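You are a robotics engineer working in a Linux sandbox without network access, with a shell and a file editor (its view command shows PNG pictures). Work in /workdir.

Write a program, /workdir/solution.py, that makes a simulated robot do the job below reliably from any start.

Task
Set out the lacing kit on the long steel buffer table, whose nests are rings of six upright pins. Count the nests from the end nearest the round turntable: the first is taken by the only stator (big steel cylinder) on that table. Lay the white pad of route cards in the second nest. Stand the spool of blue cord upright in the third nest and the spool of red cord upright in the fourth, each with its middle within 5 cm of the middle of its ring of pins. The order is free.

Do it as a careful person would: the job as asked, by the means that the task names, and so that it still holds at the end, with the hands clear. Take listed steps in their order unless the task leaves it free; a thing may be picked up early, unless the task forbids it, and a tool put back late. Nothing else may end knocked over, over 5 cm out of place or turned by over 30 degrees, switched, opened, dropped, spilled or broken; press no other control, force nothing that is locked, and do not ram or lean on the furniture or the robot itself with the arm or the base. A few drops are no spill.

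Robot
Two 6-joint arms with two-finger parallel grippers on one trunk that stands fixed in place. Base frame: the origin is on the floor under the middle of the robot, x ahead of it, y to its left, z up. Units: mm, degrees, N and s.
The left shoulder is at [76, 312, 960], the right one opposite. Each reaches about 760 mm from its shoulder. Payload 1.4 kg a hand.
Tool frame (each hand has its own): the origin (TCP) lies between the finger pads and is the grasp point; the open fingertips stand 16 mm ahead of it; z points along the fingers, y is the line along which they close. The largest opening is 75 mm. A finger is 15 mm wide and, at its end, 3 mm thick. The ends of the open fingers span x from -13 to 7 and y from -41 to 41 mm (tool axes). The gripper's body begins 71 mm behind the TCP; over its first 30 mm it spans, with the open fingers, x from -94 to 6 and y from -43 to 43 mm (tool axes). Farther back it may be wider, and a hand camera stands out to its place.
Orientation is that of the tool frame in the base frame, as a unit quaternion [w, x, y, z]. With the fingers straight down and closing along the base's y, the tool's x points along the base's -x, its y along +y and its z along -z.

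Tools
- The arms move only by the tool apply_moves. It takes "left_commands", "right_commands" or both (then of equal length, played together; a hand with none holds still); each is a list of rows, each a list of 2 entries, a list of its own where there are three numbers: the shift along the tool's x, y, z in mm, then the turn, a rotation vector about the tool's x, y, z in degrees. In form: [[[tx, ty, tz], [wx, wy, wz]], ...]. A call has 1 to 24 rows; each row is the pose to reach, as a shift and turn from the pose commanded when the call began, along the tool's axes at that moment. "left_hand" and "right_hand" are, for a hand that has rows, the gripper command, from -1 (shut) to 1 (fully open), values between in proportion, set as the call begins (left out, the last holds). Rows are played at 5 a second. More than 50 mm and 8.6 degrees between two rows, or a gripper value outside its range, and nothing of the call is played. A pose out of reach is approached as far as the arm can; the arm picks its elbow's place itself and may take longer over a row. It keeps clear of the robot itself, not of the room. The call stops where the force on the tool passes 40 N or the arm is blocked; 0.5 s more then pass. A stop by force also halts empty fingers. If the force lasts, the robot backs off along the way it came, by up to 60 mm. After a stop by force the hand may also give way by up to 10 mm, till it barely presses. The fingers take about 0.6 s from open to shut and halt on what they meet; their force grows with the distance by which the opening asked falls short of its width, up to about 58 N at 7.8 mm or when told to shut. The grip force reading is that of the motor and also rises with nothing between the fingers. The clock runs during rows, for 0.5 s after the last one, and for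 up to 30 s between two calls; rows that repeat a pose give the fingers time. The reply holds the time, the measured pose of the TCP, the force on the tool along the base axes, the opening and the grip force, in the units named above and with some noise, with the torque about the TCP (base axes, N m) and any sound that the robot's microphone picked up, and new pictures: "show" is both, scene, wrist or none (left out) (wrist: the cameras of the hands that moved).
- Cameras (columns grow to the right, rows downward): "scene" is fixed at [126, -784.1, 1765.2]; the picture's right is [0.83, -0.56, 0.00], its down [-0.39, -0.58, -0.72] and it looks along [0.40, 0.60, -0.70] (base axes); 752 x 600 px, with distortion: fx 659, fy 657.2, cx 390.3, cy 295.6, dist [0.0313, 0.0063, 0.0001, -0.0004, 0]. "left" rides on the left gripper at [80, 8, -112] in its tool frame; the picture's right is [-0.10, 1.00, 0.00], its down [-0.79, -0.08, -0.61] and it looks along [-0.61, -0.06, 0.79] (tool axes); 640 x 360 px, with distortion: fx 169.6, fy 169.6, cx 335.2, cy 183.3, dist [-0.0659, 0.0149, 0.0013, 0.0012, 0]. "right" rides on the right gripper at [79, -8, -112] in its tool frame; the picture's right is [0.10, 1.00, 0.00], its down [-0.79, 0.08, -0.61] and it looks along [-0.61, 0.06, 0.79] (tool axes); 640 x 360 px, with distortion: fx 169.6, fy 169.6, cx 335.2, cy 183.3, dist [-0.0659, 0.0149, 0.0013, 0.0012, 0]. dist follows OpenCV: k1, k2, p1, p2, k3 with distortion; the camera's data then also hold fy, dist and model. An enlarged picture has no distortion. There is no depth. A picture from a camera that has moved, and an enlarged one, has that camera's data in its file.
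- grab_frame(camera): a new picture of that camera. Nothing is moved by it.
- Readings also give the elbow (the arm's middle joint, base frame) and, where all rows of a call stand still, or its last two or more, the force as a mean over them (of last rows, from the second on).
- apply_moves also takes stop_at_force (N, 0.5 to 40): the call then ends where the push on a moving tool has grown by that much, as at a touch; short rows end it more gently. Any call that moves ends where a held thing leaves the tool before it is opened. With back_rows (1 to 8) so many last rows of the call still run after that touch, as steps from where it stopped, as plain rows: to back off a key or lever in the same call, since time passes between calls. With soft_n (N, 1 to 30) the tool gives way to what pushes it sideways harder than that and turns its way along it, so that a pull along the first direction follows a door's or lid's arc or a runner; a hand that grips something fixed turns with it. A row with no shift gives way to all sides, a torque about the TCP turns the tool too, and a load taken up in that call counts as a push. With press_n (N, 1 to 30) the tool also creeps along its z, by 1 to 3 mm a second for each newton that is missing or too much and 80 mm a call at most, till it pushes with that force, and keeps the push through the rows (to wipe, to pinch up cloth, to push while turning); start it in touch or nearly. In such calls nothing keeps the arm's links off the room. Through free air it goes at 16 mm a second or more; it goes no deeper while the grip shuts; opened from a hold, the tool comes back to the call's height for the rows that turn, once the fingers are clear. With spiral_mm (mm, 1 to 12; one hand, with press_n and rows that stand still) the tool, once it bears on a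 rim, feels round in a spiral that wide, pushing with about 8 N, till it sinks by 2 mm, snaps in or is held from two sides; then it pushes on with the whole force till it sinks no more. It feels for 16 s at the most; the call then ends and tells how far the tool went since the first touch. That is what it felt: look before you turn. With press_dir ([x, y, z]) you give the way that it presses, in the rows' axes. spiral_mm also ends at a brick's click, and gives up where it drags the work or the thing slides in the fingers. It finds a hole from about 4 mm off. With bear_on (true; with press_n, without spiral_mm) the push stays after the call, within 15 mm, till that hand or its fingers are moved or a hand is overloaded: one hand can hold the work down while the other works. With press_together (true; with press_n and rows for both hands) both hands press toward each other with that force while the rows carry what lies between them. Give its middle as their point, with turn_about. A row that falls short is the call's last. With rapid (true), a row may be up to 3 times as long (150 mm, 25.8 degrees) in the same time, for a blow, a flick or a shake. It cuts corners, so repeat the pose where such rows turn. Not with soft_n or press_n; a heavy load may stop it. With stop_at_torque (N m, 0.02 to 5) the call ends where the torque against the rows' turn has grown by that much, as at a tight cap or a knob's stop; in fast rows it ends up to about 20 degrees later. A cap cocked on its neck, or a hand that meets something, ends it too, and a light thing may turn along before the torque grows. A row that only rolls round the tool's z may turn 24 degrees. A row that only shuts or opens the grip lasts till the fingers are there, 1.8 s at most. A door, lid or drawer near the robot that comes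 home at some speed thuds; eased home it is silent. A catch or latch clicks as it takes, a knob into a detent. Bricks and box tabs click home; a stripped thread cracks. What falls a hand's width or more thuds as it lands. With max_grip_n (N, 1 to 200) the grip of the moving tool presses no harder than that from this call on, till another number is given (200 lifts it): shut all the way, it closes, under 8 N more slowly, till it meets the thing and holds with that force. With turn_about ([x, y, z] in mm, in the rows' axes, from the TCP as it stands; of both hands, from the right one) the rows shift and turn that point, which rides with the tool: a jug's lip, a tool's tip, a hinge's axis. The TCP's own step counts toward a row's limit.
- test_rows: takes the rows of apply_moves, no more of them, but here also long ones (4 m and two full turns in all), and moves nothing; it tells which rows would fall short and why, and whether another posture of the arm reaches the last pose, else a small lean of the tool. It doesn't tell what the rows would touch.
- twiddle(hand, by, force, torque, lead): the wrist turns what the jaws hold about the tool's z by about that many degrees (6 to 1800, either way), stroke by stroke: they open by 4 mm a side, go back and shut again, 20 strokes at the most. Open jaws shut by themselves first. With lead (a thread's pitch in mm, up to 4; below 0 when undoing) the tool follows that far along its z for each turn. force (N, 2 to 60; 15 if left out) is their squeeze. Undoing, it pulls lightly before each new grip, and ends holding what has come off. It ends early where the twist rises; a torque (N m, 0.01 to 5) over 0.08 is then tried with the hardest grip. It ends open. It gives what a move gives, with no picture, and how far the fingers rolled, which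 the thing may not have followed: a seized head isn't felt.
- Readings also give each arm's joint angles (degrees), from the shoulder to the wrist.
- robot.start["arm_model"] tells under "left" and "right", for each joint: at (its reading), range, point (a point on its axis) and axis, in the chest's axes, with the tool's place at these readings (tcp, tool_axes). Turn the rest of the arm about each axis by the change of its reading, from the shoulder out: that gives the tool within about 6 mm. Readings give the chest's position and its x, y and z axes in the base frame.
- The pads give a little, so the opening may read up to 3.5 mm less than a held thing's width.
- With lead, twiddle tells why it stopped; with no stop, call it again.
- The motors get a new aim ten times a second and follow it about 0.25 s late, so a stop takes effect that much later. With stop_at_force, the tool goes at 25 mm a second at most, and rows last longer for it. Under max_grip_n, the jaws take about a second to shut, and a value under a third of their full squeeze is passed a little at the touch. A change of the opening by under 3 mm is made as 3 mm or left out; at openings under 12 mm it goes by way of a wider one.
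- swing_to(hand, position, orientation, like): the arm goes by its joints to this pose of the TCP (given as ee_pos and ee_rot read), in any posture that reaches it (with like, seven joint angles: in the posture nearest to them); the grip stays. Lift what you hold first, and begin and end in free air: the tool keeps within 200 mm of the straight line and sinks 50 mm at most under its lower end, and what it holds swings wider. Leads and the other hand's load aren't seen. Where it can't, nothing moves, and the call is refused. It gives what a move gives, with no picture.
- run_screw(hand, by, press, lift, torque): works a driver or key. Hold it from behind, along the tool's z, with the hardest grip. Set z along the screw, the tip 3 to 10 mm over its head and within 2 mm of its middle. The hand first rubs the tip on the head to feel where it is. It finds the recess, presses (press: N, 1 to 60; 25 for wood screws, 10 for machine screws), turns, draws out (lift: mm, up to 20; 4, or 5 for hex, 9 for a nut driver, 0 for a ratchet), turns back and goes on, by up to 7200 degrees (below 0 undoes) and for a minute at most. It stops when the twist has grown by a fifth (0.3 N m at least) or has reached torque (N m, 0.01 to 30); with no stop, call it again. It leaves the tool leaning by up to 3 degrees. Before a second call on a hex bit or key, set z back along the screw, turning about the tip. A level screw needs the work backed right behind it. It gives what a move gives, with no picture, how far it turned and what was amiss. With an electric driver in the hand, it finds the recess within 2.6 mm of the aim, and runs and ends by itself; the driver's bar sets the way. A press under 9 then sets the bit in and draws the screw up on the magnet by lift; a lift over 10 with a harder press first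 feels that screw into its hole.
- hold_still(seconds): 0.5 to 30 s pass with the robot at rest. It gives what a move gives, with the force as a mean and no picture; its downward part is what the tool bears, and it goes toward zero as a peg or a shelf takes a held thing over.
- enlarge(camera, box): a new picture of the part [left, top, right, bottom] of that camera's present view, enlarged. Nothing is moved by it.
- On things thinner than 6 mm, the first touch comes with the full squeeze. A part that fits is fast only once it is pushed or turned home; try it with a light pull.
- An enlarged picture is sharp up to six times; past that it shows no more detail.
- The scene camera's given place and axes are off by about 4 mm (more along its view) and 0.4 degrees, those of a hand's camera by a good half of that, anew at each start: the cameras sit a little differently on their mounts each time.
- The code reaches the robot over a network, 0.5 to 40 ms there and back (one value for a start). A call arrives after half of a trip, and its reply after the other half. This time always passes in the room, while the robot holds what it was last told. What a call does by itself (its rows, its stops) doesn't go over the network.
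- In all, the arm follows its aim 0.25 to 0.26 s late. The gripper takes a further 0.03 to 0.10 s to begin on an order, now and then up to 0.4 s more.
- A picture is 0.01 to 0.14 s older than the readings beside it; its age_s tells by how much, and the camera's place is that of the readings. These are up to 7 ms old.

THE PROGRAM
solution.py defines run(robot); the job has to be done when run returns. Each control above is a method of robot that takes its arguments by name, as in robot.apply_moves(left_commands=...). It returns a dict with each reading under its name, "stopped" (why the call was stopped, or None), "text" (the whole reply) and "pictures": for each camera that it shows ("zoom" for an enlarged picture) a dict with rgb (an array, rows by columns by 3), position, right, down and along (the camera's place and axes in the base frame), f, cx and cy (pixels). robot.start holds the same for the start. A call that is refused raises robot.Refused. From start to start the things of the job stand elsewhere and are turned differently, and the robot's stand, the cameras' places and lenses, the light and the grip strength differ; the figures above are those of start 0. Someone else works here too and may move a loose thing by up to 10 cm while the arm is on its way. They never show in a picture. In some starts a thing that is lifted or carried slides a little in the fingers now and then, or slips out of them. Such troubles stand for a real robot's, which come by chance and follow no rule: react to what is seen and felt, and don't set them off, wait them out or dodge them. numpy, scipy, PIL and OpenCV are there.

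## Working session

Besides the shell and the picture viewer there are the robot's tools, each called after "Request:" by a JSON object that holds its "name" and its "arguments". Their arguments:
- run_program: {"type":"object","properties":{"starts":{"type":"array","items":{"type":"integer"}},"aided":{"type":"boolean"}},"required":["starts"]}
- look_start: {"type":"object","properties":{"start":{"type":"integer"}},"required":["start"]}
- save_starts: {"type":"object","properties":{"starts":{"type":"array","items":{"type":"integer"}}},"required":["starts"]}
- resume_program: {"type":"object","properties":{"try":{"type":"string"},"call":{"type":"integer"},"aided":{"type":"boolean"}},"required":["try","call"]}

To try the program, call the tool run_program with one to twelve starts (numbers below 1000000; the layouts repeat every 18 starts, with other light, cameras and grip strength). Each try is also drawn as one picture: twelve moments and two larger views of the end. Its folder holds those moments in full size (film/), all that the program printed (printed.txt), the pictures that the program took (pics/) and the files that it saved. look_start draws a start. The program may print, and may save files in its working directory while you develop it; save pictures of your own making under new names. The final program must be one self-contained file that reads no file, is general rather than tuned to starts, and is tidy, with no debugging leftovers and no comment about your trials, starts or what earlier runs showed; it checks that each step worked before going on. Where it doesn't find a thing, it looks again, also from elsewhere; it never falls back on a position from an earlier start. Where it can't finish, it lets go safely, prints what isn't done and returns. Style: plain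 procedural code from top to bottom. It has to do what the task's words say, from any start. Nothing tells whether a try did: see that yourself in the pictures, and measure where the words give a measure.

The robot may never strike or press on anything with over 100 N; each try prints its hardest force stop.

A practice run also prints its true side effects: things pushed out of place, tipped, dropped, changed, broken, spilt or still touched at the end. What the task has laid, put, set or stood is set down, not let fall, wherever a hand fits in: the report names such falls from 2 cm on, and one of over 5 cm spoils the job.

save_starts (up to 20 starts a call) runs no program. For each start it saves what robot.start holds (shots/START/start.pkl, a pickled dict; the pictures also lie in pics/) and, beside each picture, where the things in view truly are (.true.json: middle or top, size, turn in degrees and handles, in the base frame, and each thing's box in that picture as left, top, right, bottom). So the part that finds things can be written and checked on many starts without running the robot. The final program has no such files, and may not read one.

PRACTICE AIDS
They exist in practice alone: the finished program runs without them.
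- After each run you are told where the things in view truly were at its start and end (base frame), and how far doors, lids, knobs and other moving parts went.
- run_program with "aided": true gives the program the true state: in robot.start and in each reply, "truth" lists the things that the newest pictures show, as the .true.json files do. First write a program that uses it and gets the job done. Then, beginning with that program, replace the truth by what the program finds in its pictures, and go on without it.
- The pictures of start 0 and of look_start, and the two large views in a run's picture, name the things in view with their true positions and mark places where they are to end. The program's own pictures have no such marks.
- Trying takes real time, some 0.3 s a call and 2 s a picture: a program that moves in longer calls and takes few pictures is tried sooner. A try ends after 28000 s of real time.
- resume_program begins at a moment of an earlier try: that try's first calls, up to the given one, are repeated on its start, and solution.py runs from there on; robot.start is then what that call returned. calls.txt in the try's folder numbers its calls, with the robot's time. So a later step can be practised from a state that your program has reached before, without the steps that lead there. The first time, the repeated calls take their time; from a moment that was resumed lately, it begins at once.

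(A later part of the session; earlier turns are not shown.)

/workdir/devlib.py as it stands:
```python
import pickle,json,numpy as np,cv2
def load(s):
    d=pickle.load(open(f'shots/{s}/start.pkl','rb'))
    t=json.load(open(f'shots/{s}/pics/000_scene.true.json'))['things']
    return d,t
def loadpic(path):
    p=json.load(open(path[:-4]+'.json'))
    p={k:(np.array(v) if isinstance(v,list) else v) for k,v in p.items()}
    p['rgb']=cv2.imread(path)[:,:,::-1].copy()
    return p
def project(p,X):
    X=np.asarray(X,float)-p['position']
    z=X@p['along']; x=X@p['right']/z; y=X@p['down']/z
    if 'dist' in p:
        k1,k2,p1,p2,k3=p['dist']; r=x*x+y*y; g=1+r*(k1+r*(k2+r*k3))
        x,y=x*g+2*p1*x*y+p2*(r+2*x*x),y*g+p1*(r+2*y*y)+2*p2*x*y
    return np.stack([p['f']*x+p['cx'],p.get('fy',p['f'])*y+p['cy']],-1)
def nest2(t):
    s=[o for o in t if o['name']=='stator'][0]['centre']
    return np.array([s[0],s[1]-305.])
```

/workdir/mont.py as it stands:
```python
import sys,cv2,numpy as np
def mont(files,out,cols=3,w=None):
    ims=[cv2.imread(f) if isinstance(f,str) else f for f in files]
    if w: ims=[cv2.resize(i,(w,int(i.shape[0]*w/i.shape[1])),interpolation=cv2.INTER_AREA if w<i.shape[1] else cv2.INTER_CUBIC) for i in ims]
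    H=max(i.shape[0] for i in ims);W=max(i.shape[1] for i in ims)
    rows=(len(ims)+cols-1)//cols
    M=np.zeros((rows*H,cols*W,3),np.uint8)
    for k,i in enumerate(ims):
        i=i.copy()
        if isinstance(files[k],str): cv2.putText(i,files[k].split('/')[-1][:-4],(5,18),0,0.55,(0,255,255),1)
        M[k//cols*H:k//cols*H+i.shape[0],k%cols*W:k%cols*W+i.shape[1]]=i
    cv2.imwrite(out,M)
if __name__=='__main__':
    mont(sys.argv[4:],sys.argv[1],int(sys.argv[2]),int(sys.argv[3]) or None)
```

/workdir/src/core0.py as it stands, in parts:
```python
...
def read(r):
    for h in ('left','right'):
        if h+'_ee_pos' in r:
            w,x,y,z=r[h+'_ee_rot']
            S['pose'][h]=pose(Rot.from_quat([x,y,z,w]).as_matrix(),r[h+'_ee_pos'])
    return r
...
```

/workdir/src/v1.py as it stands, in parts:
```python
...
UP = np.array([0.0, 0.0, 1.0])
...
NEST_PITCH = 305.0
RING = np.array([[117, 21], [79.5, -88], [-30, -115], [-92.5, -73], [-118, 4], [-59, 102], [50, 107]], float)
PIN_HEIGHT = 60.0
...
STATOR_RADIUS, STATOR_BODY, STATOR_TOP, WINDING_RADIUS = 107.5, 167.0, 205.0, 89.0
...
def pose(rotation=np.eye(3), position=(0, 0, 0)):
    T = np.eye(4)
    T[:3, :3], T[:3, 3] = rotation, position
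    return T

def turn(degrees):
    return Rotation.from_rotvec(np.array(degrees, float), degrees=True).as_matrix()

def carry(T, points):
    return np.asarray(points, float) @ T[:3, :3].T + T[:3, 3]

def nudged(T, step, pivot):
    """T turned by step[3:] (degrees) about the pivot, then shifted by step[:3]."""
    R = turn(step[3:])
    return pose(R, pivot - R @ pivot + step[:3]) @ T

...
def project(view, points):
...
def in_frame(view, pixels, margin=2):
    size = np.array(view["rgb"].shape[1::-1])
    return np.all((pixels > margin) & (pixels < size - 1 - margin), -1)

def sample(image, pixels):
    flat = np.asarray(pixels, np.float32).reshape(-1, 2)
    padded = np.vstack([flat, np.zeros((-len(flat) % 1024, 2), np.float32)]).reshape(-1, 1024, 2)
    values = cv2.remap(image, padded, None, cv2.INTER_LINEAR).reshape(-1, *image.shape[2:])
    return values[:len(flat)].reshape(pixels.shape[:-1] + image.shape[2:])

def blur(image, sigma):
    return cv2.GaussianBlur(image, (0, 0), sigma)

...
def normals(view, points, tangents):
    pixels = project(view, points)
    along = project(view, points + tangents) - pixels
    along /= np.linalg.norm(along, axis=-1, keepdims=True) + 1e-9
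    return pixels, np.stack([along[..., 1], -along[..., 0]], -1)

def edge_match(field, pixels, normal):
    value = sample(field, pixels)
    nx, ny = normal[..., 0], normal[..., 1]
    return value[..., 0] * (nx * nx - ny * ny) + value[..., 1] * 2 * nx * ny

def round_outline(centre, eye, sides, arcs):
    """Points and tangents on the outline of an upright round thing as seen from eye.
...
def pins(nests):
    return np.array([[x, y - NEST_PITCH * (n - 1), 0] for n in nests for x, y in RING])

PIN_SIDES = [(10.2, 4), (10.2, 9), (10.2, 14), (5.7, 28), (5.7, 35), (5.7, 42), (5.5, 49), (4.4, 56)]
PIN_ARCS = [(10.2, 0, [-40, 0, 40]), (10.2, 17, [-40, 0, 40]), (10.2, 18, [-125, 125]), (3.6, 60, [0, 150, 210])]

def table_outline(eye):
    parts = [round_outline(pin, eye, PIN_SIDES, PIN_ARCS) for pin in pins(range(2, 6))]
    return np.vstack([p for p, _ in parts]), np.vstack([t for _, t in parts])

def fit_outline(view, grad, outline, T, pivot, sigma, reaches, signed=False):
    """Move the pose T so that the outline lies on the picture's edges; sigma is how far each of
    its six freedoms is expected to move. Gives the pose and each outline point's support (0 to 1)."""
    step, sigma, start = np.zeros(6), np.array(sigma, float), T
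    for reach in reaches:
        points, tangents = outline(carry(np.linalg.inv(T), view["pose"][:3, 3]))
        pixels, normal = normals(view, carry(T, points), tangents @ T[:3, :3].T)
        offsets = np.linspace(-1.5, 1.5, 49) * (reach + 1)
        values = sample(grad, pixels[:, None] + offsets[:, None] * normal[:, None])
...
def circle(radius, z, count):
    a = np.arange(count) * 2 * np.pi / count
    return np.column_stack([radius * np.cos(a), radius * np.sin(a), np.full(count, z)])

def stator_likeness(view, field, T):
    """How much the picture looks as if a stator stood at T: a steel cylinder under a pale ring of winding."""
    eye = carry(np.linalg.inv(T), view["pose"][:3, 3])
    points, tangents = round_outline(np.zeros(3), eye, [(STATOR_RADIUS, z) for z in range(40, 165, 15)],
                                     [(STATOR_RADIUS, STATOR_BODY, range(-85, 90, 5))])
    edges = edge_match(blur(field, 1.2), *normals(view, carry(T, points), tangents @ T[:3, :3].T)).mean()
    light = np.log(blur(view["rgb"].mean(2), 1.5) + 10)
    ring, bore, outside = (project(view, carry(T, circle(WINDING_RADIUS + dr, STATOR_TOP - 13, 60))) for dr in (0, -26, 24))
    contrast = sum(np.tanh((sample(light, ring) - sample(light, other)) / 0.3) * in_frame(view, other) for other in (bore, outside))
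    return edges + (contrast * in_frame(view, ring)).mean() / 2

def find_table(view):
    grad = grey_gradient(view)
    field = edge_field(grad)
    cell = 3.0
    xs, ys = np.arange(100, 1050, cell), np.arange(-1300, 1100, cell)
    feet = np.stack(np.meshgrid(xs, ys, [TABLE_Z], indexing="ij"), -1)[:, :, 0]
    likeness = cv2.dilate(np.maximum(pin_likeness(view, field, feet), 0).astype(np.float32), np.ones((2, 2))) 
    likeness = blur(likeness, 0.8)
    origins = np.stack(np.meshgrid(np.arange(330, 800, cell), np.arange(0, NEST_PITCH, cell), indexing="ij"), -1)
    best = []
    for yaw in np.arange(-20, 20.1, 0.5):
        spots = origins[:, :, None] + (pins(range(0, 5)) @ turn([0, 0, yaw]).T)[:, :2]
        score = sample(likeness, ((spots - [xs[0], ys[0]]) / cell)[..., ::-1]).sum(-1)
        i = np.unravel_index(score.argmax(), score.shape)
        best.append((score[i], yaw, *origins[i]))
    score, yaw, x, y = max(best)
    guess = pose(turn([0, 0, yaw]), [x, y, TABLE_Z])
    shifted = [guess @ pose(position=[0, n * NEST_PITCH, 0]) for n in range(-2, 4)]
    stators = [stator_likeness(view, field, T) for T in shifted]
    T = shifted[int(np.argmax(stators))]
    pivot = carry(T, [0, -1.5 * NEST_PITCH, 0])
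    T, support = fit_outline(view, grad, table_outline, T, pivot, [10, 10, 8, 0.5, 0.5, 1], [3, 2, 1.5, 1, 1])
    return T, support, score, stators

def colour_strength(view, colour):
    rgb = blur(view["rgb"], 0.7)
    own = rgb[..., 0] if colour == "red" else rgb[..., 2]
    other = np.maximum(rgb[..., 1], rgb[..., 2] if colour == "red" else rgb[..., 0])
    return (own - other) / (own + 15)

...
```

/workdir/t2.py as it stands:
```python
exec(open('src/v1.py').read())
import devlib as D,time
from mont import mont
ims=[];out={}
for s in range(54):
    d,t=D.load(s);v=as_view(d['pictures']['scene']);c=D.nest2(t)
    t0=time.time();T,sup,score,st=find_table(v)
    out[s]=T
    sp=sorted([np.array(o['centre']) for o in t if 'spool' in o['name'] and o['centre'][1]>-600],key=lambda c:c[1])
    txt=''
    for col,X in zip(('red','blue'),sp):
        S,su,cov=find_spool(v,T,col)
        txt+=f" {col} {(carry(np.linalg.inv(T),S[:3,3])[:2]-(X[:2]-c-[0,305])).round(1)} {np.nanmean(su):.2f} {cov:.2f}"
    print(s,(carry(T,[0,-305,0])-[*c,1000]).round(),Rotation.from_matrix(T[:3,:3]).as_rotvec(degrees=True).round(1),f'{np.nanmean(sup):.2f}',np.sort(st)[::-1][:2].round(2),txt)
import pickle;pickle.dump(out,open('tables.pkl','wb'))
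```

```bash
cd /workdir; python3 - <<'EOF'
s=open('src/v1.py').read()
s=s.replace("RING = np.array([[117, 21], [79.5, -88], [-30, -115], [-92.5, -73], [-118, 4], [-59, 102], [50, 107]], float)",
"RING = np.array([[116.7, 21.1], [79.3, -87.6], [-30.5, -114.1], [-93.2, -72.7], [-118.4, 4.3], [-59.3, 102.7], [50.1, 107.9]])")
a=s.index("    ring, bore, outside");b=s.index("def find_table")
s=s[:a]+'''    ring = circle(WINDING_RADIUS, STATOR_TOP - 13, 60)
    across = np.cross(np.cross(UP, ring), ring - eye)
    across *= 19 / np.linalg.norm(across, axis=1, keepdims=True)
    middle, *flanks = (project(view, carry(T, ring + k * across)) for k in (0, -1, 1))
    contrast = sum(np.tanh((sample(light, middle) - sample(light, flank)) / 0.3) * in_frame(view, flank) for flank in flanks)
    return edges, (contrast * in_frame(view, middle)).mean() / 2

'''+s[b:]
s=s.replace("    T = shifted[int(np.argmax(stators))]\n","""    spots = np.array([carry(T, pins([2])) for T in shifted])
    seen = sample(likeness, ((spots[..., :2] - [xs[0], ys[0]]) / cell)[..., ::-1])
    shown = in_frame(view, project(view, spots + 30 * UP))
    usual = np.sort(seen.ravel())[-14:].mean()
    evidence = np.cumsum((shown * (np.minimum(seen / usual, 1) - 0.3)).sum(1))
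    stators = np.column_stack([stators, evidence - evidence.max()])
    T = shifted[int(np.argmax(stators @ [1, 1, 0.1]))]
""")
open('src/v1.py','w').write(s)
s=open('t2.py').read()
s=s.replace("np.sort(st)[::-1][:2].round(2)","st[np.argsort(-st@[1,1,.1])[:2]].round(2).tolist(),np.diff(np.sort(st@[1,1,.1]))[-1].round(2)")
open('t2.py','w').write(s)
EOF
python3 t2.py
```

```text
0 [12. -3.  6.] [ 0.  -0.2 -0.4] 0.56 [[0.25, 0.04, 0.0], [0.02, 0.2, -2.8]] 0.35  red [-0.4 -1.1] 0.63 0.91 blue [1.9 2. ] 0.51 0.81
1 [ 1. -6.  4.] [ 0.1 -0.2 -0.3] 0.52 [[0.23, 0.7, 0.0], [0.07, 0.17, -3.27]] 1.03  red [-1.1  2.1] 0.70 1.00 blue [0.7 0.2] 0.56 0.81
2 [-9.  1. -2.] [-0.2 -0.1  0.6] 0.48 [[0.53, 0.6, 0.0], [0.0, -0.09, -0.49]] 1.27  red [-1.2 -3.5] 0.66 1.00 blue [-0.2  1.6] 0.58 0.98
3 [-4. 11.  9.] [ 0.2 -0.   0.2] 0.54 [[0.22, -0.03, 0.0], [-0.02, 0.12, -2.18]] 0.3  red [-0.4 -0.8] 0.72 1.00 blue [1. 2.] 0.55 1.00
4 [-5.  4.  2.] [0.1 0.2 0.1] 0.51 [[0.4, 0.19, 0.0], [0.3, -0.06, -1.42]] 0.49  red [ 0.2 -0.4] 0.79 0.98 blue [ 1.  -1.8] 0.53 0.98
5 [   6. -306.   10.] [ 0.1  0.1 -0.4] 0.55 [[0.04, 0.08, 0.0], [0.21, -0.17, -1.78]] 0.27  red [  0.4 305.9] 0.67 1.00 blue [  0.4 307.5] 0.53 0.96
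6 [-5.  6. 12.] [-0.  -0.1  0.5] 0.55 [[0.24, -0.12, 0.0], [-0.09, 0.02, -2.1]] 0.39  red [-0.7 -0.2] 0.79 0.98 blue [0.7 1.9] 0.59 0.98
7 [-1. -2.  5.] [ 0.3  0.2 -0.5] 0.57 [[0.23, 0.12, 0.0], [-0.07, 0.06, -1.04]] 0.47  red [-0.7 -0.2] 0.74 1.00 blue [1.4 1.3] 0.61 0.99
8 [4. 0. 3.] [-0.  -0.  -0.1] 0.60 [[0.32, 0.05, 0.0], [-0.03, 0.07, -1.95]] 0.52  red [-0.3 -0. ] 0.77 0.91 blue [0.9 1.3] 0.60 0.98
9 [-5.  6.  2.] [0.2 0.1 0.1] 0.62 [[0.19, 0.09, 0.0], [0.0, 0.0, -0.01]] 0.28  red [-0.1  0.3] 0.62 1.00 blue [-1.  -0.3] 0.50 0.75
10 [ 0. -9.  4.] [-0.1 -0.1  0.2] 0.52 [[0.1, 0.1, 0.0], [0.16, -0.0, -1.91]] 0.24  red [-0.4  1.7] 0.76 1.00 blue [-0.8 -0.3] 0.33 0.55
11 [ 3.  1. -3.] [-0.2 -0.1 -0.1] 0.52 [[0.05, 0.09, 0.0], [0.0, 0.0, -0.6]] 0.2  red [-1.1 -1.9] 0.73 0.93 blue [-2.1 -4.8] 0.54 1.00
12 [-0.  1. -0.] [ 0.  -0.1  0.1] 0.51 [[0.46, 0.3, -0.75], [-0.06, 0.05, 0.0]] 0.68  red [-0.3  0.5] 0.72 1.00 blue [ 2.4 -3.3] 0.51 1.00
13 [10.  4.  8.] [-0.  -0.1 -0.1] 0.56 [[0.27, 0.04, 0.0], [-0.09, 0.06, -1.21]] 0.46  red [-0.5 -0.9] 0.70 1.00 blue [0.9 1.2] 0.54 0.96
14 [ 0. -3.  9.] [ 0.1  0.2 -0.2] 0.54 [[0.13, -0.07, 0.0], [0.08, 0.14, -2.1]] 0.04  red [-0.1 -1.3] 0.70 0.97 blue [1.3 2.2] 0.55 0.87
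15 [-12.   6.   0.] [-0.1 -0.   0.2] 0.43 [[0.38, 0.43, -1.04], [0.07, 0.06, 0.0]] 0.57  red [ 0.4 -1.8] 0.68 1.00 blue [0.8 4.2] 0.50 0.96
16 [-7. -1.  6.] [-0.2  0.1 -0. ] 0.51 [[0.3, 0.3, 0.0], [0.08, -0.01, -0.98]] 0.63  red [ 1.2 -0.4] 0.61 0.99 blue [-0.7  3.1] 0.49 0.97
17 [ 6. -4. 11.] [ 0.2 -0.  -0.5] 0.59 [[0.18, -0.08, 0.0], [-0.04, 0.04, -0.6]] 0.16  red [-0.4 -0.6] 0.76 0.99 blue [1.3 2.2] 0.46 0.87
18 [2. 0. 7.] [ 0.1 -0.1 -0.2] 0.54 [[0.28, 0.15, -2.01], [0.01, -0.17, 0.0]] 0.39  red [ 1.6 -2.7] 0.69 1.00 blue [0.  0.7] 0.42 0.95
19 [ 7. -0.  2.] [ 0.1 -0.3  0. ] 0.60 [[0.16, 0.21, 0.0], [0.13, 0.0, -1.75]] 0.41  red [0.4 1.4] 0.70 1.00 blue [-0.7 -0.2] 0.57 0.98
20 [ -5. -11.   9.] [-0.2  0.   0.3] 0.51 [[0.29, 0.04, -0.82], [-0.06, 0.12, 0.0]] 0.18  red [ 1.5 -2. ] 0.64 1.00 blue [-0.5  3.9] 0.53 0.97
21 [-5. -5.  3.] [-0.2  0.   0. ] 0.50 [[0.41, 0.44, 0.0], [-0.05, 0.04, -1.37]] 1.0  red [-1.  -0.9] 0.65 1.00 blue [0.4 2.1] 0.55 0.99
22 [6. 7. 2.] [ 0.1 -0.  -0.1] 0.49 [[0.46, 0.2, 0.0], [0.17, -0.0, -1.36]] 0.62  red [0.2 0.1] 0.76 0.99 blue [ 1.7 -3.1] 0.53 0.99
23 [ 1. 11. -2.] [ 0.3 -0.  -0.3] 0.55 [[0.1, 0.06, -0.1], [0.07, 0.11, -0.89]] 0.05  red [-1.1 -1.8] 0.73 1.00 blue [-3.2 -3.3] 0.53 0.85
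24 [-1. -4.  6.] [-0.2  0.2 -0.3] 0.49 [[0.33, 0.25, -0.86], [-0.11, 0.02, 0.0]] 0.58  red [ 0.4 -0.2] 0.74 0.99 blue [ 2.9 -3.7] 0.48 0.97
25 [ 6. -0.  2.] [ 0.2 -0.   0.1] 0.53 [[0.14, 0.17, 0.0], [0.0, 0.0, -0.94]] 0.41  red [-0.1  1. ] 0.78 0.96 blue [ 1.4 -0.2] 0.47 0.93
26 [-5. -0. -3.] [-0.3  0.1 -0.1] 0.50 [[0.5, 0.49, -1.6], [-0.08, 0.02, 0.0]] 0.89  red [-0.5  0.8] 0.67 0.98 blue [ 1.7 -3.1] 0.47 0.99
27 [0. 4. 4.] [-0.  -0.1  0.3] 0.46 [[0.14, 0.3, 0.0], [0.03, -0.06, -1.69]] 0.64  red [-0.3 -0.1] 0.72 1.00 blue [-1.3 -1.1] 0.51 0.99
28 [-9.  5.  2.] [0.2 0.2 0.1] 0.54 [[0.34, 0.21, -0.9], [-0.01, -0.07, 0.0]] 0.54  red [ 0.1 -0.1] 0.73 1.00 blue [ 0.8 -2. ] 0.55 1.00
29 [-4. -4.  0.] [-0.3  0.1  0.2] 0.50 [[0.4, 0.52, -0.13], [0.08, 0.01, 0.0]] 0.82  red [0.6 0.1] 0.68 0.94 blue [ 1.5 -1.8] 0.44 0.97
30 [ 2. -6.  2.] [-0.3 -0.1  0.3] 0.45 [[0.46, 0.48, 0.0], [0.09, -0.12, -0.67]] 1.03  red [ 0.6 -0.8] 0.74 0.99 blue [-1.4 -3.7] 0.55 0.97
31 [ 5.  5. -0.] [-0.1 -0.1  0. ] 0.58 [[0.4, 0.14, 0.0], [-0.1, 0.08, -1.22]] 0.67  red [-0.6 -0.5] 0.76 1.00 blue [0.9 1.4] 0.47 0.97
32 [-3.  8. -0.] [ 0.1  0.2 -0.2] 0.56 [[0.4, 0.19, 0.0], [0.04, 0.12, -2.04]] 0.63  red [-1.7 -1.1] 0.73 1.00 blue [1.4 1.6] 0.56 0.96
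33 [ 0. -1.  0.] [ 0.1 -0.  -0.2] 0.59 [[0.1, 0.23, 0.0], [0.0, 0.0, -2.04]] 0.54  red [-0.3  0.2] 0.70 1.00 blue [-1.1 -0.7] 0.59 0.99
34 [-7. -1.  3.] [-0.1  0.   0.3] 0.63 [[0.35, 0.15, 0.0], [-0.01, -0.02, -1.43]] 0.67  red [0.1 0.1] 0.75 1.00 blue [1.2 1.3] 0.55 0.93
35 [ 5. -1.  5.] [-0.1 -0.2 -0.1] 0.63 [[0.34, 0.22, -0.01], [-0.01, 0.07, 0.0]] 0.49  red [-0.6 -1.1] 0.72 0.91 blue [1.1 1.6] 0.52 0.92
36 [-3.  7.  1.] [-0.1  0.   0.3] 0.45 [[0.51, 0.41, -1.11], [0.12, 0.1, -1.77]] 0.77  red [ 0.7 -1.1] 0.65 1.00 blue [0.7 4.4] 0.46 0.94
37 [8. 1. 9.] [ 0.  -0.1 -0.1] 0.58 [[0.22, 0.19, 0.0], [0.05, 0.18, -2.06]] 0.39  red [-0.8 -0.3] 0.76 0.97 blue [-2.6 -3.6] 0.56 0.99
38 [-0. -3. -3.] [-0.3 -0.   0.2] 0.50 [[0.46, 0.54, -1.2], [0.07, -0.07, 0.0]] 0.87  red [0.3 0.2] 0.76 1.00 blue [-0.3 -3.8] 0.58 0.98
39 [7. 8. 3.] [ 0.2 -0.3  0. ] 0.59 [[0.21, 0.21, 0.0], [0.0, 0.0, -0.2]] 0.44  red [0.2 0.8] 0.69 1.00 blue [-0.5 -0.5] 0.58 1.00
40 [ 2. -2.  2.] [-0.  0. -0.] 0.43 [[0.4, 0.29, -0.36], [0.17, 0.02, -1.21]] 0.59  red [ 0.1 -0.6] 0.70 0.99 blue [0.2 3.3] 0.48 0.98
41 [10.  5. 14.] [ 0.1 -0.1 -0.2] 0.56 [[0.13, -0.11, 0.0], [-0.02, -0.02, -1.58]] 0.22  red [0.7 0.2] 0.67 1.00 blue [0.6 1.6] 0.59 0.89
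42 [-13.   0.  12.] [0.2 0.1 0.1] 0.58 [[0.18, 0.05, 0.0], [0.02, 0.09, -2.85]] 0.4  red [-3.3 -1.9] 0.68 1.00 blue [1.  2.2] 0.57 0.93
43 [-2.  9.  4.] [0.2 0.1 0.2] 0.51 [[0.37, 0.12, -0.78], [-0.07, 0.08, -1.52]] 0.56  red [ 0.6 -0.1] 0.75 0.98 blue [ 1.2 -1.1] 0.41 0.98
44 [2. 3. 7.] [ 0.1  0.1 -0.1] 0.51 [[0.27, -0.05, -1.78], [0.1, -0.07, 0.0]] 0.0  red [0.3 0.8] 0.64 0.85 blue [0.3 4. ] 0.57 0.95
45 [  0. 306.  14.] [ 0.2  0.  -0.2] 0.47 [[0.08, -0.0, -1.88], [0.05, -0.23, 0.0]] 0.08  red [ 1.000e-01 -3.052e+02] 0.71 1.00 blue [  -1.5 -308.5] 0.57 0.99
46 [1. 1. 8.] [0.2 0.  0.1] 0.59 [[0.16, 0.27, 0.0], [0.0, 0.0, -0.92]] 0.52  red [0.7 1.1] 0.74 1.00 blue [-0.5 -0.4] 0.61 0.99
47 [  3. 303.   9.] [ 0.  -0.1 -0.1] 0.46 [[0.14, 0.1, -2.1], [-0.05, 0.09, -0.93]] 0.08  red [-1.000e-01 -3.059e+02] 0.65 0.96 blue [ 2.000e-01 -3.029e+02] 0.61 1.00
48 [-6.  2.  6.] [0.2 0.1 0.2] 0.52 [[0.32, 0.09, -0.53], [0.01, 0.12, 0.0]] 0.22  red [-0.5  0.6] 0.68 1.00 blue [ 0.5 -0.3] 0.51 0.99
49 [ 8. -2.  6.] [-0.1 -0.1  0.5] 0.60 [[0.2, 0.5, 0.0], [0.0, 0.0, -1.8]] 0.88  red [-0.1  0.4] 0.66 0.84 blue [ 0.3 -0. ] 0.56 1.00
50 [ 1. -3. -2.] [-0.3 -0.  -0.1] 0.55 [[0.42, 0.31, 0.0], [0.0, 0.17, -1.88]] 0.74  red [-0.6 -0.3] 0.71 1.00 blue [0.5 0.9] 0.50 0.97
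51 [3. 6. 1.] [ 0.  -0.1 -0.2] 0.46 [[0.34, 0.22, 0.0], [-0.03, 0.19, -1.36]] 0.54  red [5.9 9.6] 0.18 0.19 blue [0.4 1.9] 0.56 0.98
52 [  -1. -306.   10.] [ 0.3  0.  -0.2] 0.48 [[0.07, -0.15, 0.0], [-0.01, -0.06, -0.99]] 0.09  red [2.000e-01 3.045e+02] 0.75 0.97 blue [ -1.1 300.7] 0.54 0.60
53 [-3. -6. -3.] [ 0.1 -0.  -0.2] 0.31 [[0.09, 0.48, 0.0], [0.02, 0.03, -1.14]] 0.64  red [ -8.1 -15.1] 0.59 0.90 blue [ -7.4 -11.2] 0.56 1.00
```

```bash
cd /workdir; python3 - <<'EOF'
s=open('src/v1.py').read()
a=s.index("def table_outline");b=s.index("def fit_outline")
s=s[:a]+'''def pins_outline(feet, eye):
    parts = [round_outline(foot, eye, PIN_SIDES, PIN_ARCS) for foot in feet]
    return np.vstack([p for p, _ in parts]), np.vstack([t for _, t in parts])

def search_outline(view, field, outline, T, pivot, sigma, blurs, count=3000, keep=40):
    """Poses near T, best first, at which the outline covers the most edges; a coarse-to-fine random search."""
    points, tangents = outline(carry(np.linalg.inv(T), view["pose"][:3, 3]))
    points = carry(T, points)
    pixels, normal = normals(view, points, tangents @ T[:3, :3].T)
    shown = in_frame(view, pixels, -2 * blurs[0])
    if shown.sum() < 12:
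        return [T]
    rng = np.random.default_rng(0)
    points, pixels, normal, sigma = points[shown], pixels[shown], normal[shown], np.array(sigma, float)
    slope = np.stack([((project(view, carry(nudged(np.eye(4), 0.01 * e, pivot), points)) - pixels) * normal).sum(1)
                      for e in np.diag(sigma)], 1).clip(-1, 1) / 0.01
    steps = np.zeros((1, 6))
    spread = np.eye(6)
    for width in blurs:
        steps = steps[np.arange(count) % len(steps)]
        steps[keep:] += rng.standard_normal((count - keep, 6)) @ spread.T
        some = rng.permutation(len(points))[:250]
        R = turn(steps[:, 3:] * sigma[3:])
        moved = (points[some] - pivot) @ R.transpose(0, 2, 1) + pivot + (steps[:, :3] * sigma[:3])[:, None]
        score = edge_match(blur(field, width), project(view, moved), normal[some]).mean(1)
        score -= 0.002 * (steps ** 2).sum(1)
        metric = slope.T @ slope / len(slope) / width ** 2 + np.eye(6)
        kept = []
        for i in np.argsort(-score)[:10 * keep]:
            apart = steps[kept] - steps[i]
            if len(kept) < keep and np.all(((apart @ metric) * apart).sum(1) > 0.7):
                kept.append(i)
        steps = steps[kept]
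        spread = 0.5 * np.linalg.cholesky(np.linalg.inv(metric))
    return [nudged(T, step * sigma, pivot) for step in steps]

'''+s[b:]
a=s.index("    shifted = [guess");b=s.index("def colour_strength")
s=s[:a]+'''    feet = pins(range(-2, 7))
    spots = carry(guess, feet)
    seen = sample(likeness, ((spots[:, :2] - [xs[0], ys[0]]) / cell)[:, ::-1]).reshape(-1, len(RING))
    clearest = np.argsort(-np.median(seen, 1))[:3]
    outline = partial(pins_outline, pins(clearest - 2))
    pivot = carry(guess, pins(clearest - 2)).mean(0)
    sigma = [8, 8, 8, 0.4, 0.4, 0.6]
    T = search_outline(view, field, outline, guess, pivot, sigma, [2, 1.5, 1, 0.7, 0.7], 1500, 20)[0]
    T, _ = fit_outline(view, grad, outline, T, pivot, sigma, [1.5, 1, 0.7])
    _, support = fit_outline(view, grad, partial(pins_outline, feet), T, pivot, np.full(6, 1e-3), [0.7])
    per_pin = support.reshape(-1, len(RING), len(support) // len(feet)).mean(2)
    evidence = np.nansum(per_pin - 0.6 * np.nanpercentile(per_pin, 85), 1)
    shifted = [T @ pose(position=[0, (1 - n) * NEST_PITCH, 0]) for n in range(-2, 4)]
    stators = np.array([[*stator_likeness(view, field, S), evidence[i + 1:].sum()] for i, S in enumerate(shifted)])
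    stators[:, 2] -= stators[:, 2].max()
    T = shifted[int(np.argmax(stators @ [1, 1, 0.3]))]
    pivot = carry(T, [0, -2 * NEST_PITCH, 0])
    T, support = fit_outline(view, grad, partial(pins_outline, pins(range(2, 6))), T, pivot, sigma, [1.5, 1, 0.7])
    return T, support, score, stators

'''+s[b:]
s="from functools import partial\n"+s
open('src/v1.py','w').write(s)
s=open('t2.py').read()
s=s.replace("[1,1,.1]","[1,1,.3]").replace("{cov:.2f}\"","{cov:.2f}\"")
s=s.replace("np.nanmean(sup):.2f}'","np.nanmean(sup):.2f} {time.time()-t0:.1f}s'")
open('t2.py','w').write(s)
EOF
python3 t2.py
```

```text
0 [12. -3.  7.] [ 0.  -0.2 -0.4] 0.51 1.7s [[0.44, 0.31, 0.0], [-0.02, -0.0, -0.29]] 0.87  red [-0.4 -1.1] 0.64 0.91 blue [1.8 1.8] 0.51 0.81
1 [ 1. -6.  4.] [ 0.1 -0.3 -0.3] 0.46 1.7s [[0.52, 0.7, 0.0], [0.08, 0.19, -1.05]] 1.27  red [-1.1  2.2] 0.70 1.00 blue [0.6 0.2] 0.56 0.81
2 [-9.  2. -2.] [-0.3 -0.3  0.6] 0.41 1.5s [[0.52, 0.56, 0.0], [0.01, -0.04, -0.08]] 1.13  red [-1.2 -3.5] 0.65 1.00 blue [-0.2  1.6] 0.57 0.98
3 [-4. 11. 10.] [ 0.2 -0.   0.2] 0.48 1.7s [[0.44, 0.18, -0.11], [-0.11, 0.1, 0.0]] 0.59  red [-0.4 -0.9] 0.72 1.00 blue [0.9 1.7] 0.55 1.00
4 [-5.  4.  2.] [0.2 0.3 0.1] 0.46 1.5s [[0.49, 0.35, -0.03], [0.27, -0.06, 0.0]] 0.62  red [0.2 0. ] 0.79 0.98 blue [ 0.9 -1.6] 0.52 0.98
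5 [ 8. -2. 11.] [ 0.  -0.  -0.4] 0.46 1.4s [[0.48, 0.27, 0.0], [0.23, -0.04, -0.24]] 0.64  red [0.5 0.5] 0.68 1.00 blue [0.4 1.8] 0.53 0.96
6 [-5.  6. 12.] [-0.  -0.3  0.5] 0.49 1.7s [[0.47, 0.15, 0.0], [-0.16, 0.01, -0.17]] 0.82  red [-0.9 -0.4] 0.79 0.98 blue [0.6 1.5] 0.59 0.99
7 [-1. -2.  5.] [ 0.3  0.3 -0.5] 0.52 1.5s [[0.41, 0.32, 0.0], [-0.1, -0.04, -0.56]] 1.05  red [-0.8 -0.2] 0.74 1.00 blue [0.9 0.8] 0.61 0.99
8 [4. 0. 3.] [-0.   0.  -0.1] 0.54 1.5s [[0.45, 0.13, 0.0], [-0.08, 0.05, -0.14]] 0.64  red [-0.3 -0.1] 0.77 0.91 blue [0.9 1.3] 0.61 0.98
9 [-6.  6.  2.] [0.2 0.2 0.1] 0.56 1.7s [[0.19, 0.22, 0.0], [0.1, -0.07, -1.05]] 0.7  red [-0.1  0.4] 0.62 1.00 blue [-0.8 -0.2] 0.50 0.75
10 [ -0. -11.   2.] [-0.2 -0.   0.2] 0.46 1.5s [[0.2, 0.27, 0.0], [0.17, -0.04, -0.21]] 0.4  red [-0.3  1.6] 0.75 1.00 blue [-0.7  0. ] 0.32 0.54
11 [ 2. -1. -0.] [ 0.1 -0.1 -0. ] 0.55 1.5s [[0.13, 0.18, 0.0], [0.05, -0.03, -0.37]] 0.4  red [0.1 1.9] 0.73 0.93 blue [0.  0.3] 0.58 0.99
12 [-0.  1. -0.] [ 0.1 -0.1  0.1] 0.46 1.7s [[0.47, 0.3, 0.0], [-0.05, 0.04, -0.34]] 0.88  red [-0.3  0.6] 0.72 1.00 blue [ 2.5 -3.4] 0.51 1.00
13 [9. 4. 8.] [-0.1 -0.1 -0.1] 0.50 1.5s [[0.45, 0.35, 0.0], [-0.21, -0.06, -0.64]] 1.27  red [-0.4 -0.9] 0.70 1.00 blue [0.9 1.1] 0.54 0.96
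14 [ 0. -3.  9.] [ 0.1  0.3 -0.2] 0.48 1.4s [[0.43, 0.4, 0.0], [0.06, -0.02, -0.51]] 0.95  red [-0.2 -1.3] 0.70 0.97 blue [1.2 2. ] 0.56 0.87
15 [-12.   6.   0.] [-0.1 -0.2  0.1] 0.36 1.7s [[0.47, 0.49, -0.03], [0.07, -0.03, 0.0]] 0.92  red [ 0.6 -1.8] 0.67 1.00 blue [0.8 4.3] 0.50 0.96
16 [-7. -2.  6.] [-0.4  0.2  0. ] 0.45 1.4s [[0.4, 0.48, 0.0], [0.08, 0.01, -0.09]] 0.82  red [ 1.2 -0.5] 0.61 0.99 blue [-0.4  3.1] 0.49 0.97
17 [ 5. -4. 11.] [ 0.2  0.1 -0.4] 0.53 1.3s [[0.4, 0.27, 0.0], [-0.03, 0.04, -1.08]] 0.99  red [-0.4 -0.7] 0.76 0.99 blue [1.2 2. ] 0.46 0.87
18 [2. 0. 7.] [ 0.2 -0.1 -0.2] 0.49 1.6s [[0.58, 0.27, 0.0], [-0.0, -0.02, -0.41]] 0.99  red [ 1.6 -2.7] 0.69 1.00 blue [-0.3  1.3] 0.42 0.95
19 [ 7. -0.  2.] [ 0.1 -0.5  0. ] 0.54 1.4s [[0.27, 0.26, 0.0], [0.08, 0.04, -0.51]] 0.57  red [0.4 1.5] 0.70 1.00 blue [-0.5 -0. ] 0.57 0.98
20 [ -4. -12.   9.] [-0.3 -0.   0.3] 0.45 1.6s [[0.51, 0.24, 0.0], [0.0, 0.01, -0.29]] 0.82  red [ 1.5 -2.2] 0.65 1.00 blue [-0.6  3.5] 0.53 0.97
21 [-5. -5.  3.] [-0.2  0.1  0. ] 0.43 1.7s [[0.45, 0.47, -0.04], [-0.03, 0.03, 0.0]] 0.91  red [-0.9 -0.8] 0.65 1.00 blue [0.4 2.1] 0.55 0.99
22 [6. 6. 2.] [ 0.1 -0.  -0.1] 0.43 1.3s [[0.52, 0.24, 0.0], [0.15, -0.01, -0.17]] 0.67  red [0.2 0. ] 0.76 0.99 blue [ 1.7 -3.1] 0.53 0.99
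23 [-1.  8. -2.] [ 0.5 -0.2 -0.2] 0.57 1.8s [[0.24, 0.19, 0.0], [0.05, 0.07, -0.69]] 0.52  red [0.3 0.9] 0.74 1.00 blue [-0.6 -0. ] 0.54 0.85
24 [-1. -4.  6.] [-0.2  0.3 -0.3] 0.44 1.5s [[0.45, 0.44, 0.0], [-0.06, 0.06, -0.31]] 0.98  red [ 0.2 -0.2] 0.74 0.99 blue [ 2.8 -3.6] 0.48 0.97
25 [6. 0. 3.] [ 0.3 -0.1  0.1] 0.47 1.3s [[0.13, 0.35, 0.0], [0.0, 0.05, -0.43]] 0.57  red [-0.1  1.3] 0.78 0.96 blue [ 1.3 -0.1] 0.48 0.93
26 [-5. -0. -4.] [-0.3  0.2 -0.1] 0.45 1.7s [[0.49, 0.44, 0.0], [-0.04, -0.0, -0.48]] 1.11  red [-0.6  0.9] 0.67 0.98 blue [ 1.4 -2.3] 0.47 0.98
27 [0. 4. 5.] [ 0.  -0.2  0.3] 0.40 1.5s [[0.24, 0.55, 0.0], [-0.07, -0.01, -0.32]] 0.96  red [-0.2  0. ] 0.71 1.00 blue [-1.1 -0.8] 0.51 0.99
28 [-9.  5.  2.] [0.3 0.3 0.1] 0.49 1.3s [[0.52, 0.34, 0.0], [0.01, 0.0, -0.29]] 0.92  red [ 0.1 -0. ] 0.73 1.00 blue [-0. -1.] 0.54 1.00
29 [-4. -4.  0.] [-0.4  0.3  0.2] 0.44 1.7s [[0.41, 0.5, 0.0], [0.07, 0.02, -0.3]] 0.91  red [0.7 0.1] 0.68 0.94 blue [ 1.5 -1.7] 0.44 0.97
30 [ 2. -6.  3.] [-0.4 -0.4  0.3] 0.39 1.5s [[0.56, 0.63, -0.16], [-0.0, 0.02, 0.0]] 1.12  red [ 0.7 -0.8] 0.73 0.99 blue [-1.4 -3.7] 0.55 0.97
31 [ 5.  6. -1.] [-0.1 -0.3  0. ] 0.52 1.4s [[0.43, 0.19, 0.0], [-0.1, -0.0, -0.98]] 1.02  red [-0.7 -0.5] 0.76 1.00 blue [0.9 1.5] 0.47 0.97
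32 [-3.  8. -0.] [ 0.2  0.5 -0.2] 0.50 1.7s [[0.49, 0.24, 0.0], [0.04, 0.12, -0.82]] 0.81  red [-1.7 -1. ] 0.73 1.00 blue [1.6 1.6] 0.56 0.96
33 [-0. -2. -0.] [ 0.1 -0.1 -0.1] 0.54 1.4s [[0.49, 0.58, 0.0], [0.0, 0.0, -0.93]] 1.34  red [-0.2  0.3] 0.70 1.00 blue [-1.  -0.4] 0.59 0.99
34 [-7. -1.  3.] [-0.2  0.   0.3] 0.57 1.6s [[0.45, 0.27, 0.0], [-0.06, 0.08, -1.1]] 1.03  red [ 0.1 -0. ] 0.75 1.00 blue [1.2 1.3] 0.55 0.93
35 [ 5. -1.  5.] [-0.1 -0.3 -0.1] 0.58 1.9s [[0.41, 0.27, 0.0], [-0.01, 0.08, -1.09]] 0.94  red [-0.7 -1.1] 0.72 0.91 blue [1.1 1.4] 0.52 0.92
36 [-3.  3.  6.] [0.2 0.  0.5] 0.34 1.4s [[0.6, 0.62, 0.0], [-0.05, 0.18, -0.08]] 1.12  red [-0.1 -0.7] 0.67 1.00 blue [0.2 2.7] 0.47 0.94
37 [ 8.  1. 10.] [ 0.  -0.2 -0.1] 0.53 1.7s [[0.46, 0.38, 0.0], [0.04, -0.04, -0.77]] 1.07  red [-0.8 -0.4] 0.76 0.97 blue [-2.9 -4. ] 0.55 0.99
38 [-0. -1. -4.] [-0.1 -0.1  0.1] 0.44 1.6s [[0.51, 0.53, 0.0], [0.05, -0.08, -0.36]] 1.18  red [0.4 0.7] 0.74 1.00 blue [-0.3 -4.2] 0.57 0.98
39 [7. 8. 3.] [ 0.2 -0.5  0. ] 0.55 1.4s [[0.47, 0.56, 0.0], [0.03, 0.1, -0.19]] 0.96  red [0.3 1. ] 0.70 1.00 blue [-0.3 -0.3] 0.58 1.00
40 [ 2. -2.  2.] [ 0.2  0.3 -0.1] 0.36 1.8s [[0.41, 0.47, -0.02], [0.16, 0.02, 0.0]] 0.68  red [ 0.1 -0.3] 0.70 0.98 blue [ 0.  -1.6] 0.49 0.98
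41 [ 9.  5. 14.] [ 0.2 -0.1 -0.2] 0.49 1.5s [[0.49, 0.35, 0.0], [-0.11, 0.04, -0.23]] 0.98  red [0.6 0.1] 0.67 1.00 blue [0.5 1.2] 0.58 0.89
42 [-13.   0.  13.] [0.3 0.3 0.1] 0.53 1.6s [[0.44, 0.28, 0.0], [-0.01, 0.06, -1.66]] 1.17  red [-3.4 -2. ] 0.69 1.00 blue [0.6 1.6] 0.57 0.92
43 [-2.  9.  4.] [0.3 0.3 0.2] 0.46 1.8s [[0.54, 0.19, 0.0], [-0.01, -0.02, -0.48]] 0.89  red [0.5 0.1] 0.74 0.98 blue [0.5 0.1] 0.41 0.98
44 [2. 3. 7.] [ 0.2  0.1 -0.1] 0.46 1.4s [[0.49, 0.35, 0.0], [0.2, -0.14, -0.1]] 0.8  red [0.2 0.8] 0.64 0.84 blue [0.4 3.7] 0.57 0.95
45 [-1.  1. 14.] [ 0.3  0.2 -0.1] 0.48 1.6s [[0.21, 0.4, 0.0], [-0.01, 0.03, -0.62]] 0.77  red [ 0.1 -0.1] 0.70 1.00 blue [0.2 1.2] 0.56 1.00
46 [1. 1. 8.] [0.2 0.1 0. ] 0.54 1.8s [[0.52, 0.46, 0.0], [0.0, 0.0, -0.46]] 1.12  red [0.7 1.2] 0.74 1.00 blue [-0.4 -0.5] 0.61 0.99
47 [ 2. -2.  9.] [ 0.  -0.1 -0.1] 0.48 1.3s [[0.18, 0.24, 0.0], [0.11, -0.01, -0.8]] 0.56  red [-0.1 -1. ] 0.65 0.95 blue [0.1 1.9] 0.60 1.00
48 [-6.  2.  6.] [0.2 0.2 0.2] 0.47 1.6s [[0.57, 0.26, 0.0], [0.01, 0.01, -0.36]] 0.91  red [-0.5  0.6] 0.68 1.00 blue [ 1.9 -5.2] 0.54 0.99
49 [ 8. -2.  6.] [-0.1 -0.2  0.5] 0.55 1.6s [[0.48, 0.51, 0.0], [0.0, 0.0, -1.09]] 1.32  red [-0.1  0.4] 0.66 0.85 blue [ 0.3 -0. ] 0.56 1.00
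50 [ 1. -3. -2.] [-0.3 -0.  -0.1] 0.50 1.4s [[0.45, 0.36, 0.0], [0.02, 0.2, -1.41]] 1.02  red [-0.5 -0.3] 0.72 1.00 blue [0.6 1.1] 0.50 0.97
51 [4. 7. 0.] [ 0.1 -0.2 -0.1] 0.40 1.7s [[0.4, 0.32, 0.0], [0.02, 0.17, -0.34]] 0.64  red [5.7 9.3] 0.18 0.19 blue [0.5 2.3] 0.56 0.98
52 [-1. -2. 13.] [ 0.2  0.2 -0.2] 0.40 1.7s [[0.49, 0.3, 0.0], [0.24, -0.07, -0.04]] 0.64  red [ 0.6 -1.4] 0.75 0.97 blue [-0.5 -2.2] 0.56 1.00
53 [-4. -9.  5.] [-0.5  0.1 -0.2] 0.50 1.5s [[0.28, 0.55, 0.0], [-0.01, -0.01, -0.43]] 0.97  red [0.1 1.4] 0.53 0.88 blue [-0.4 -0.4] 0.52 1.00
```

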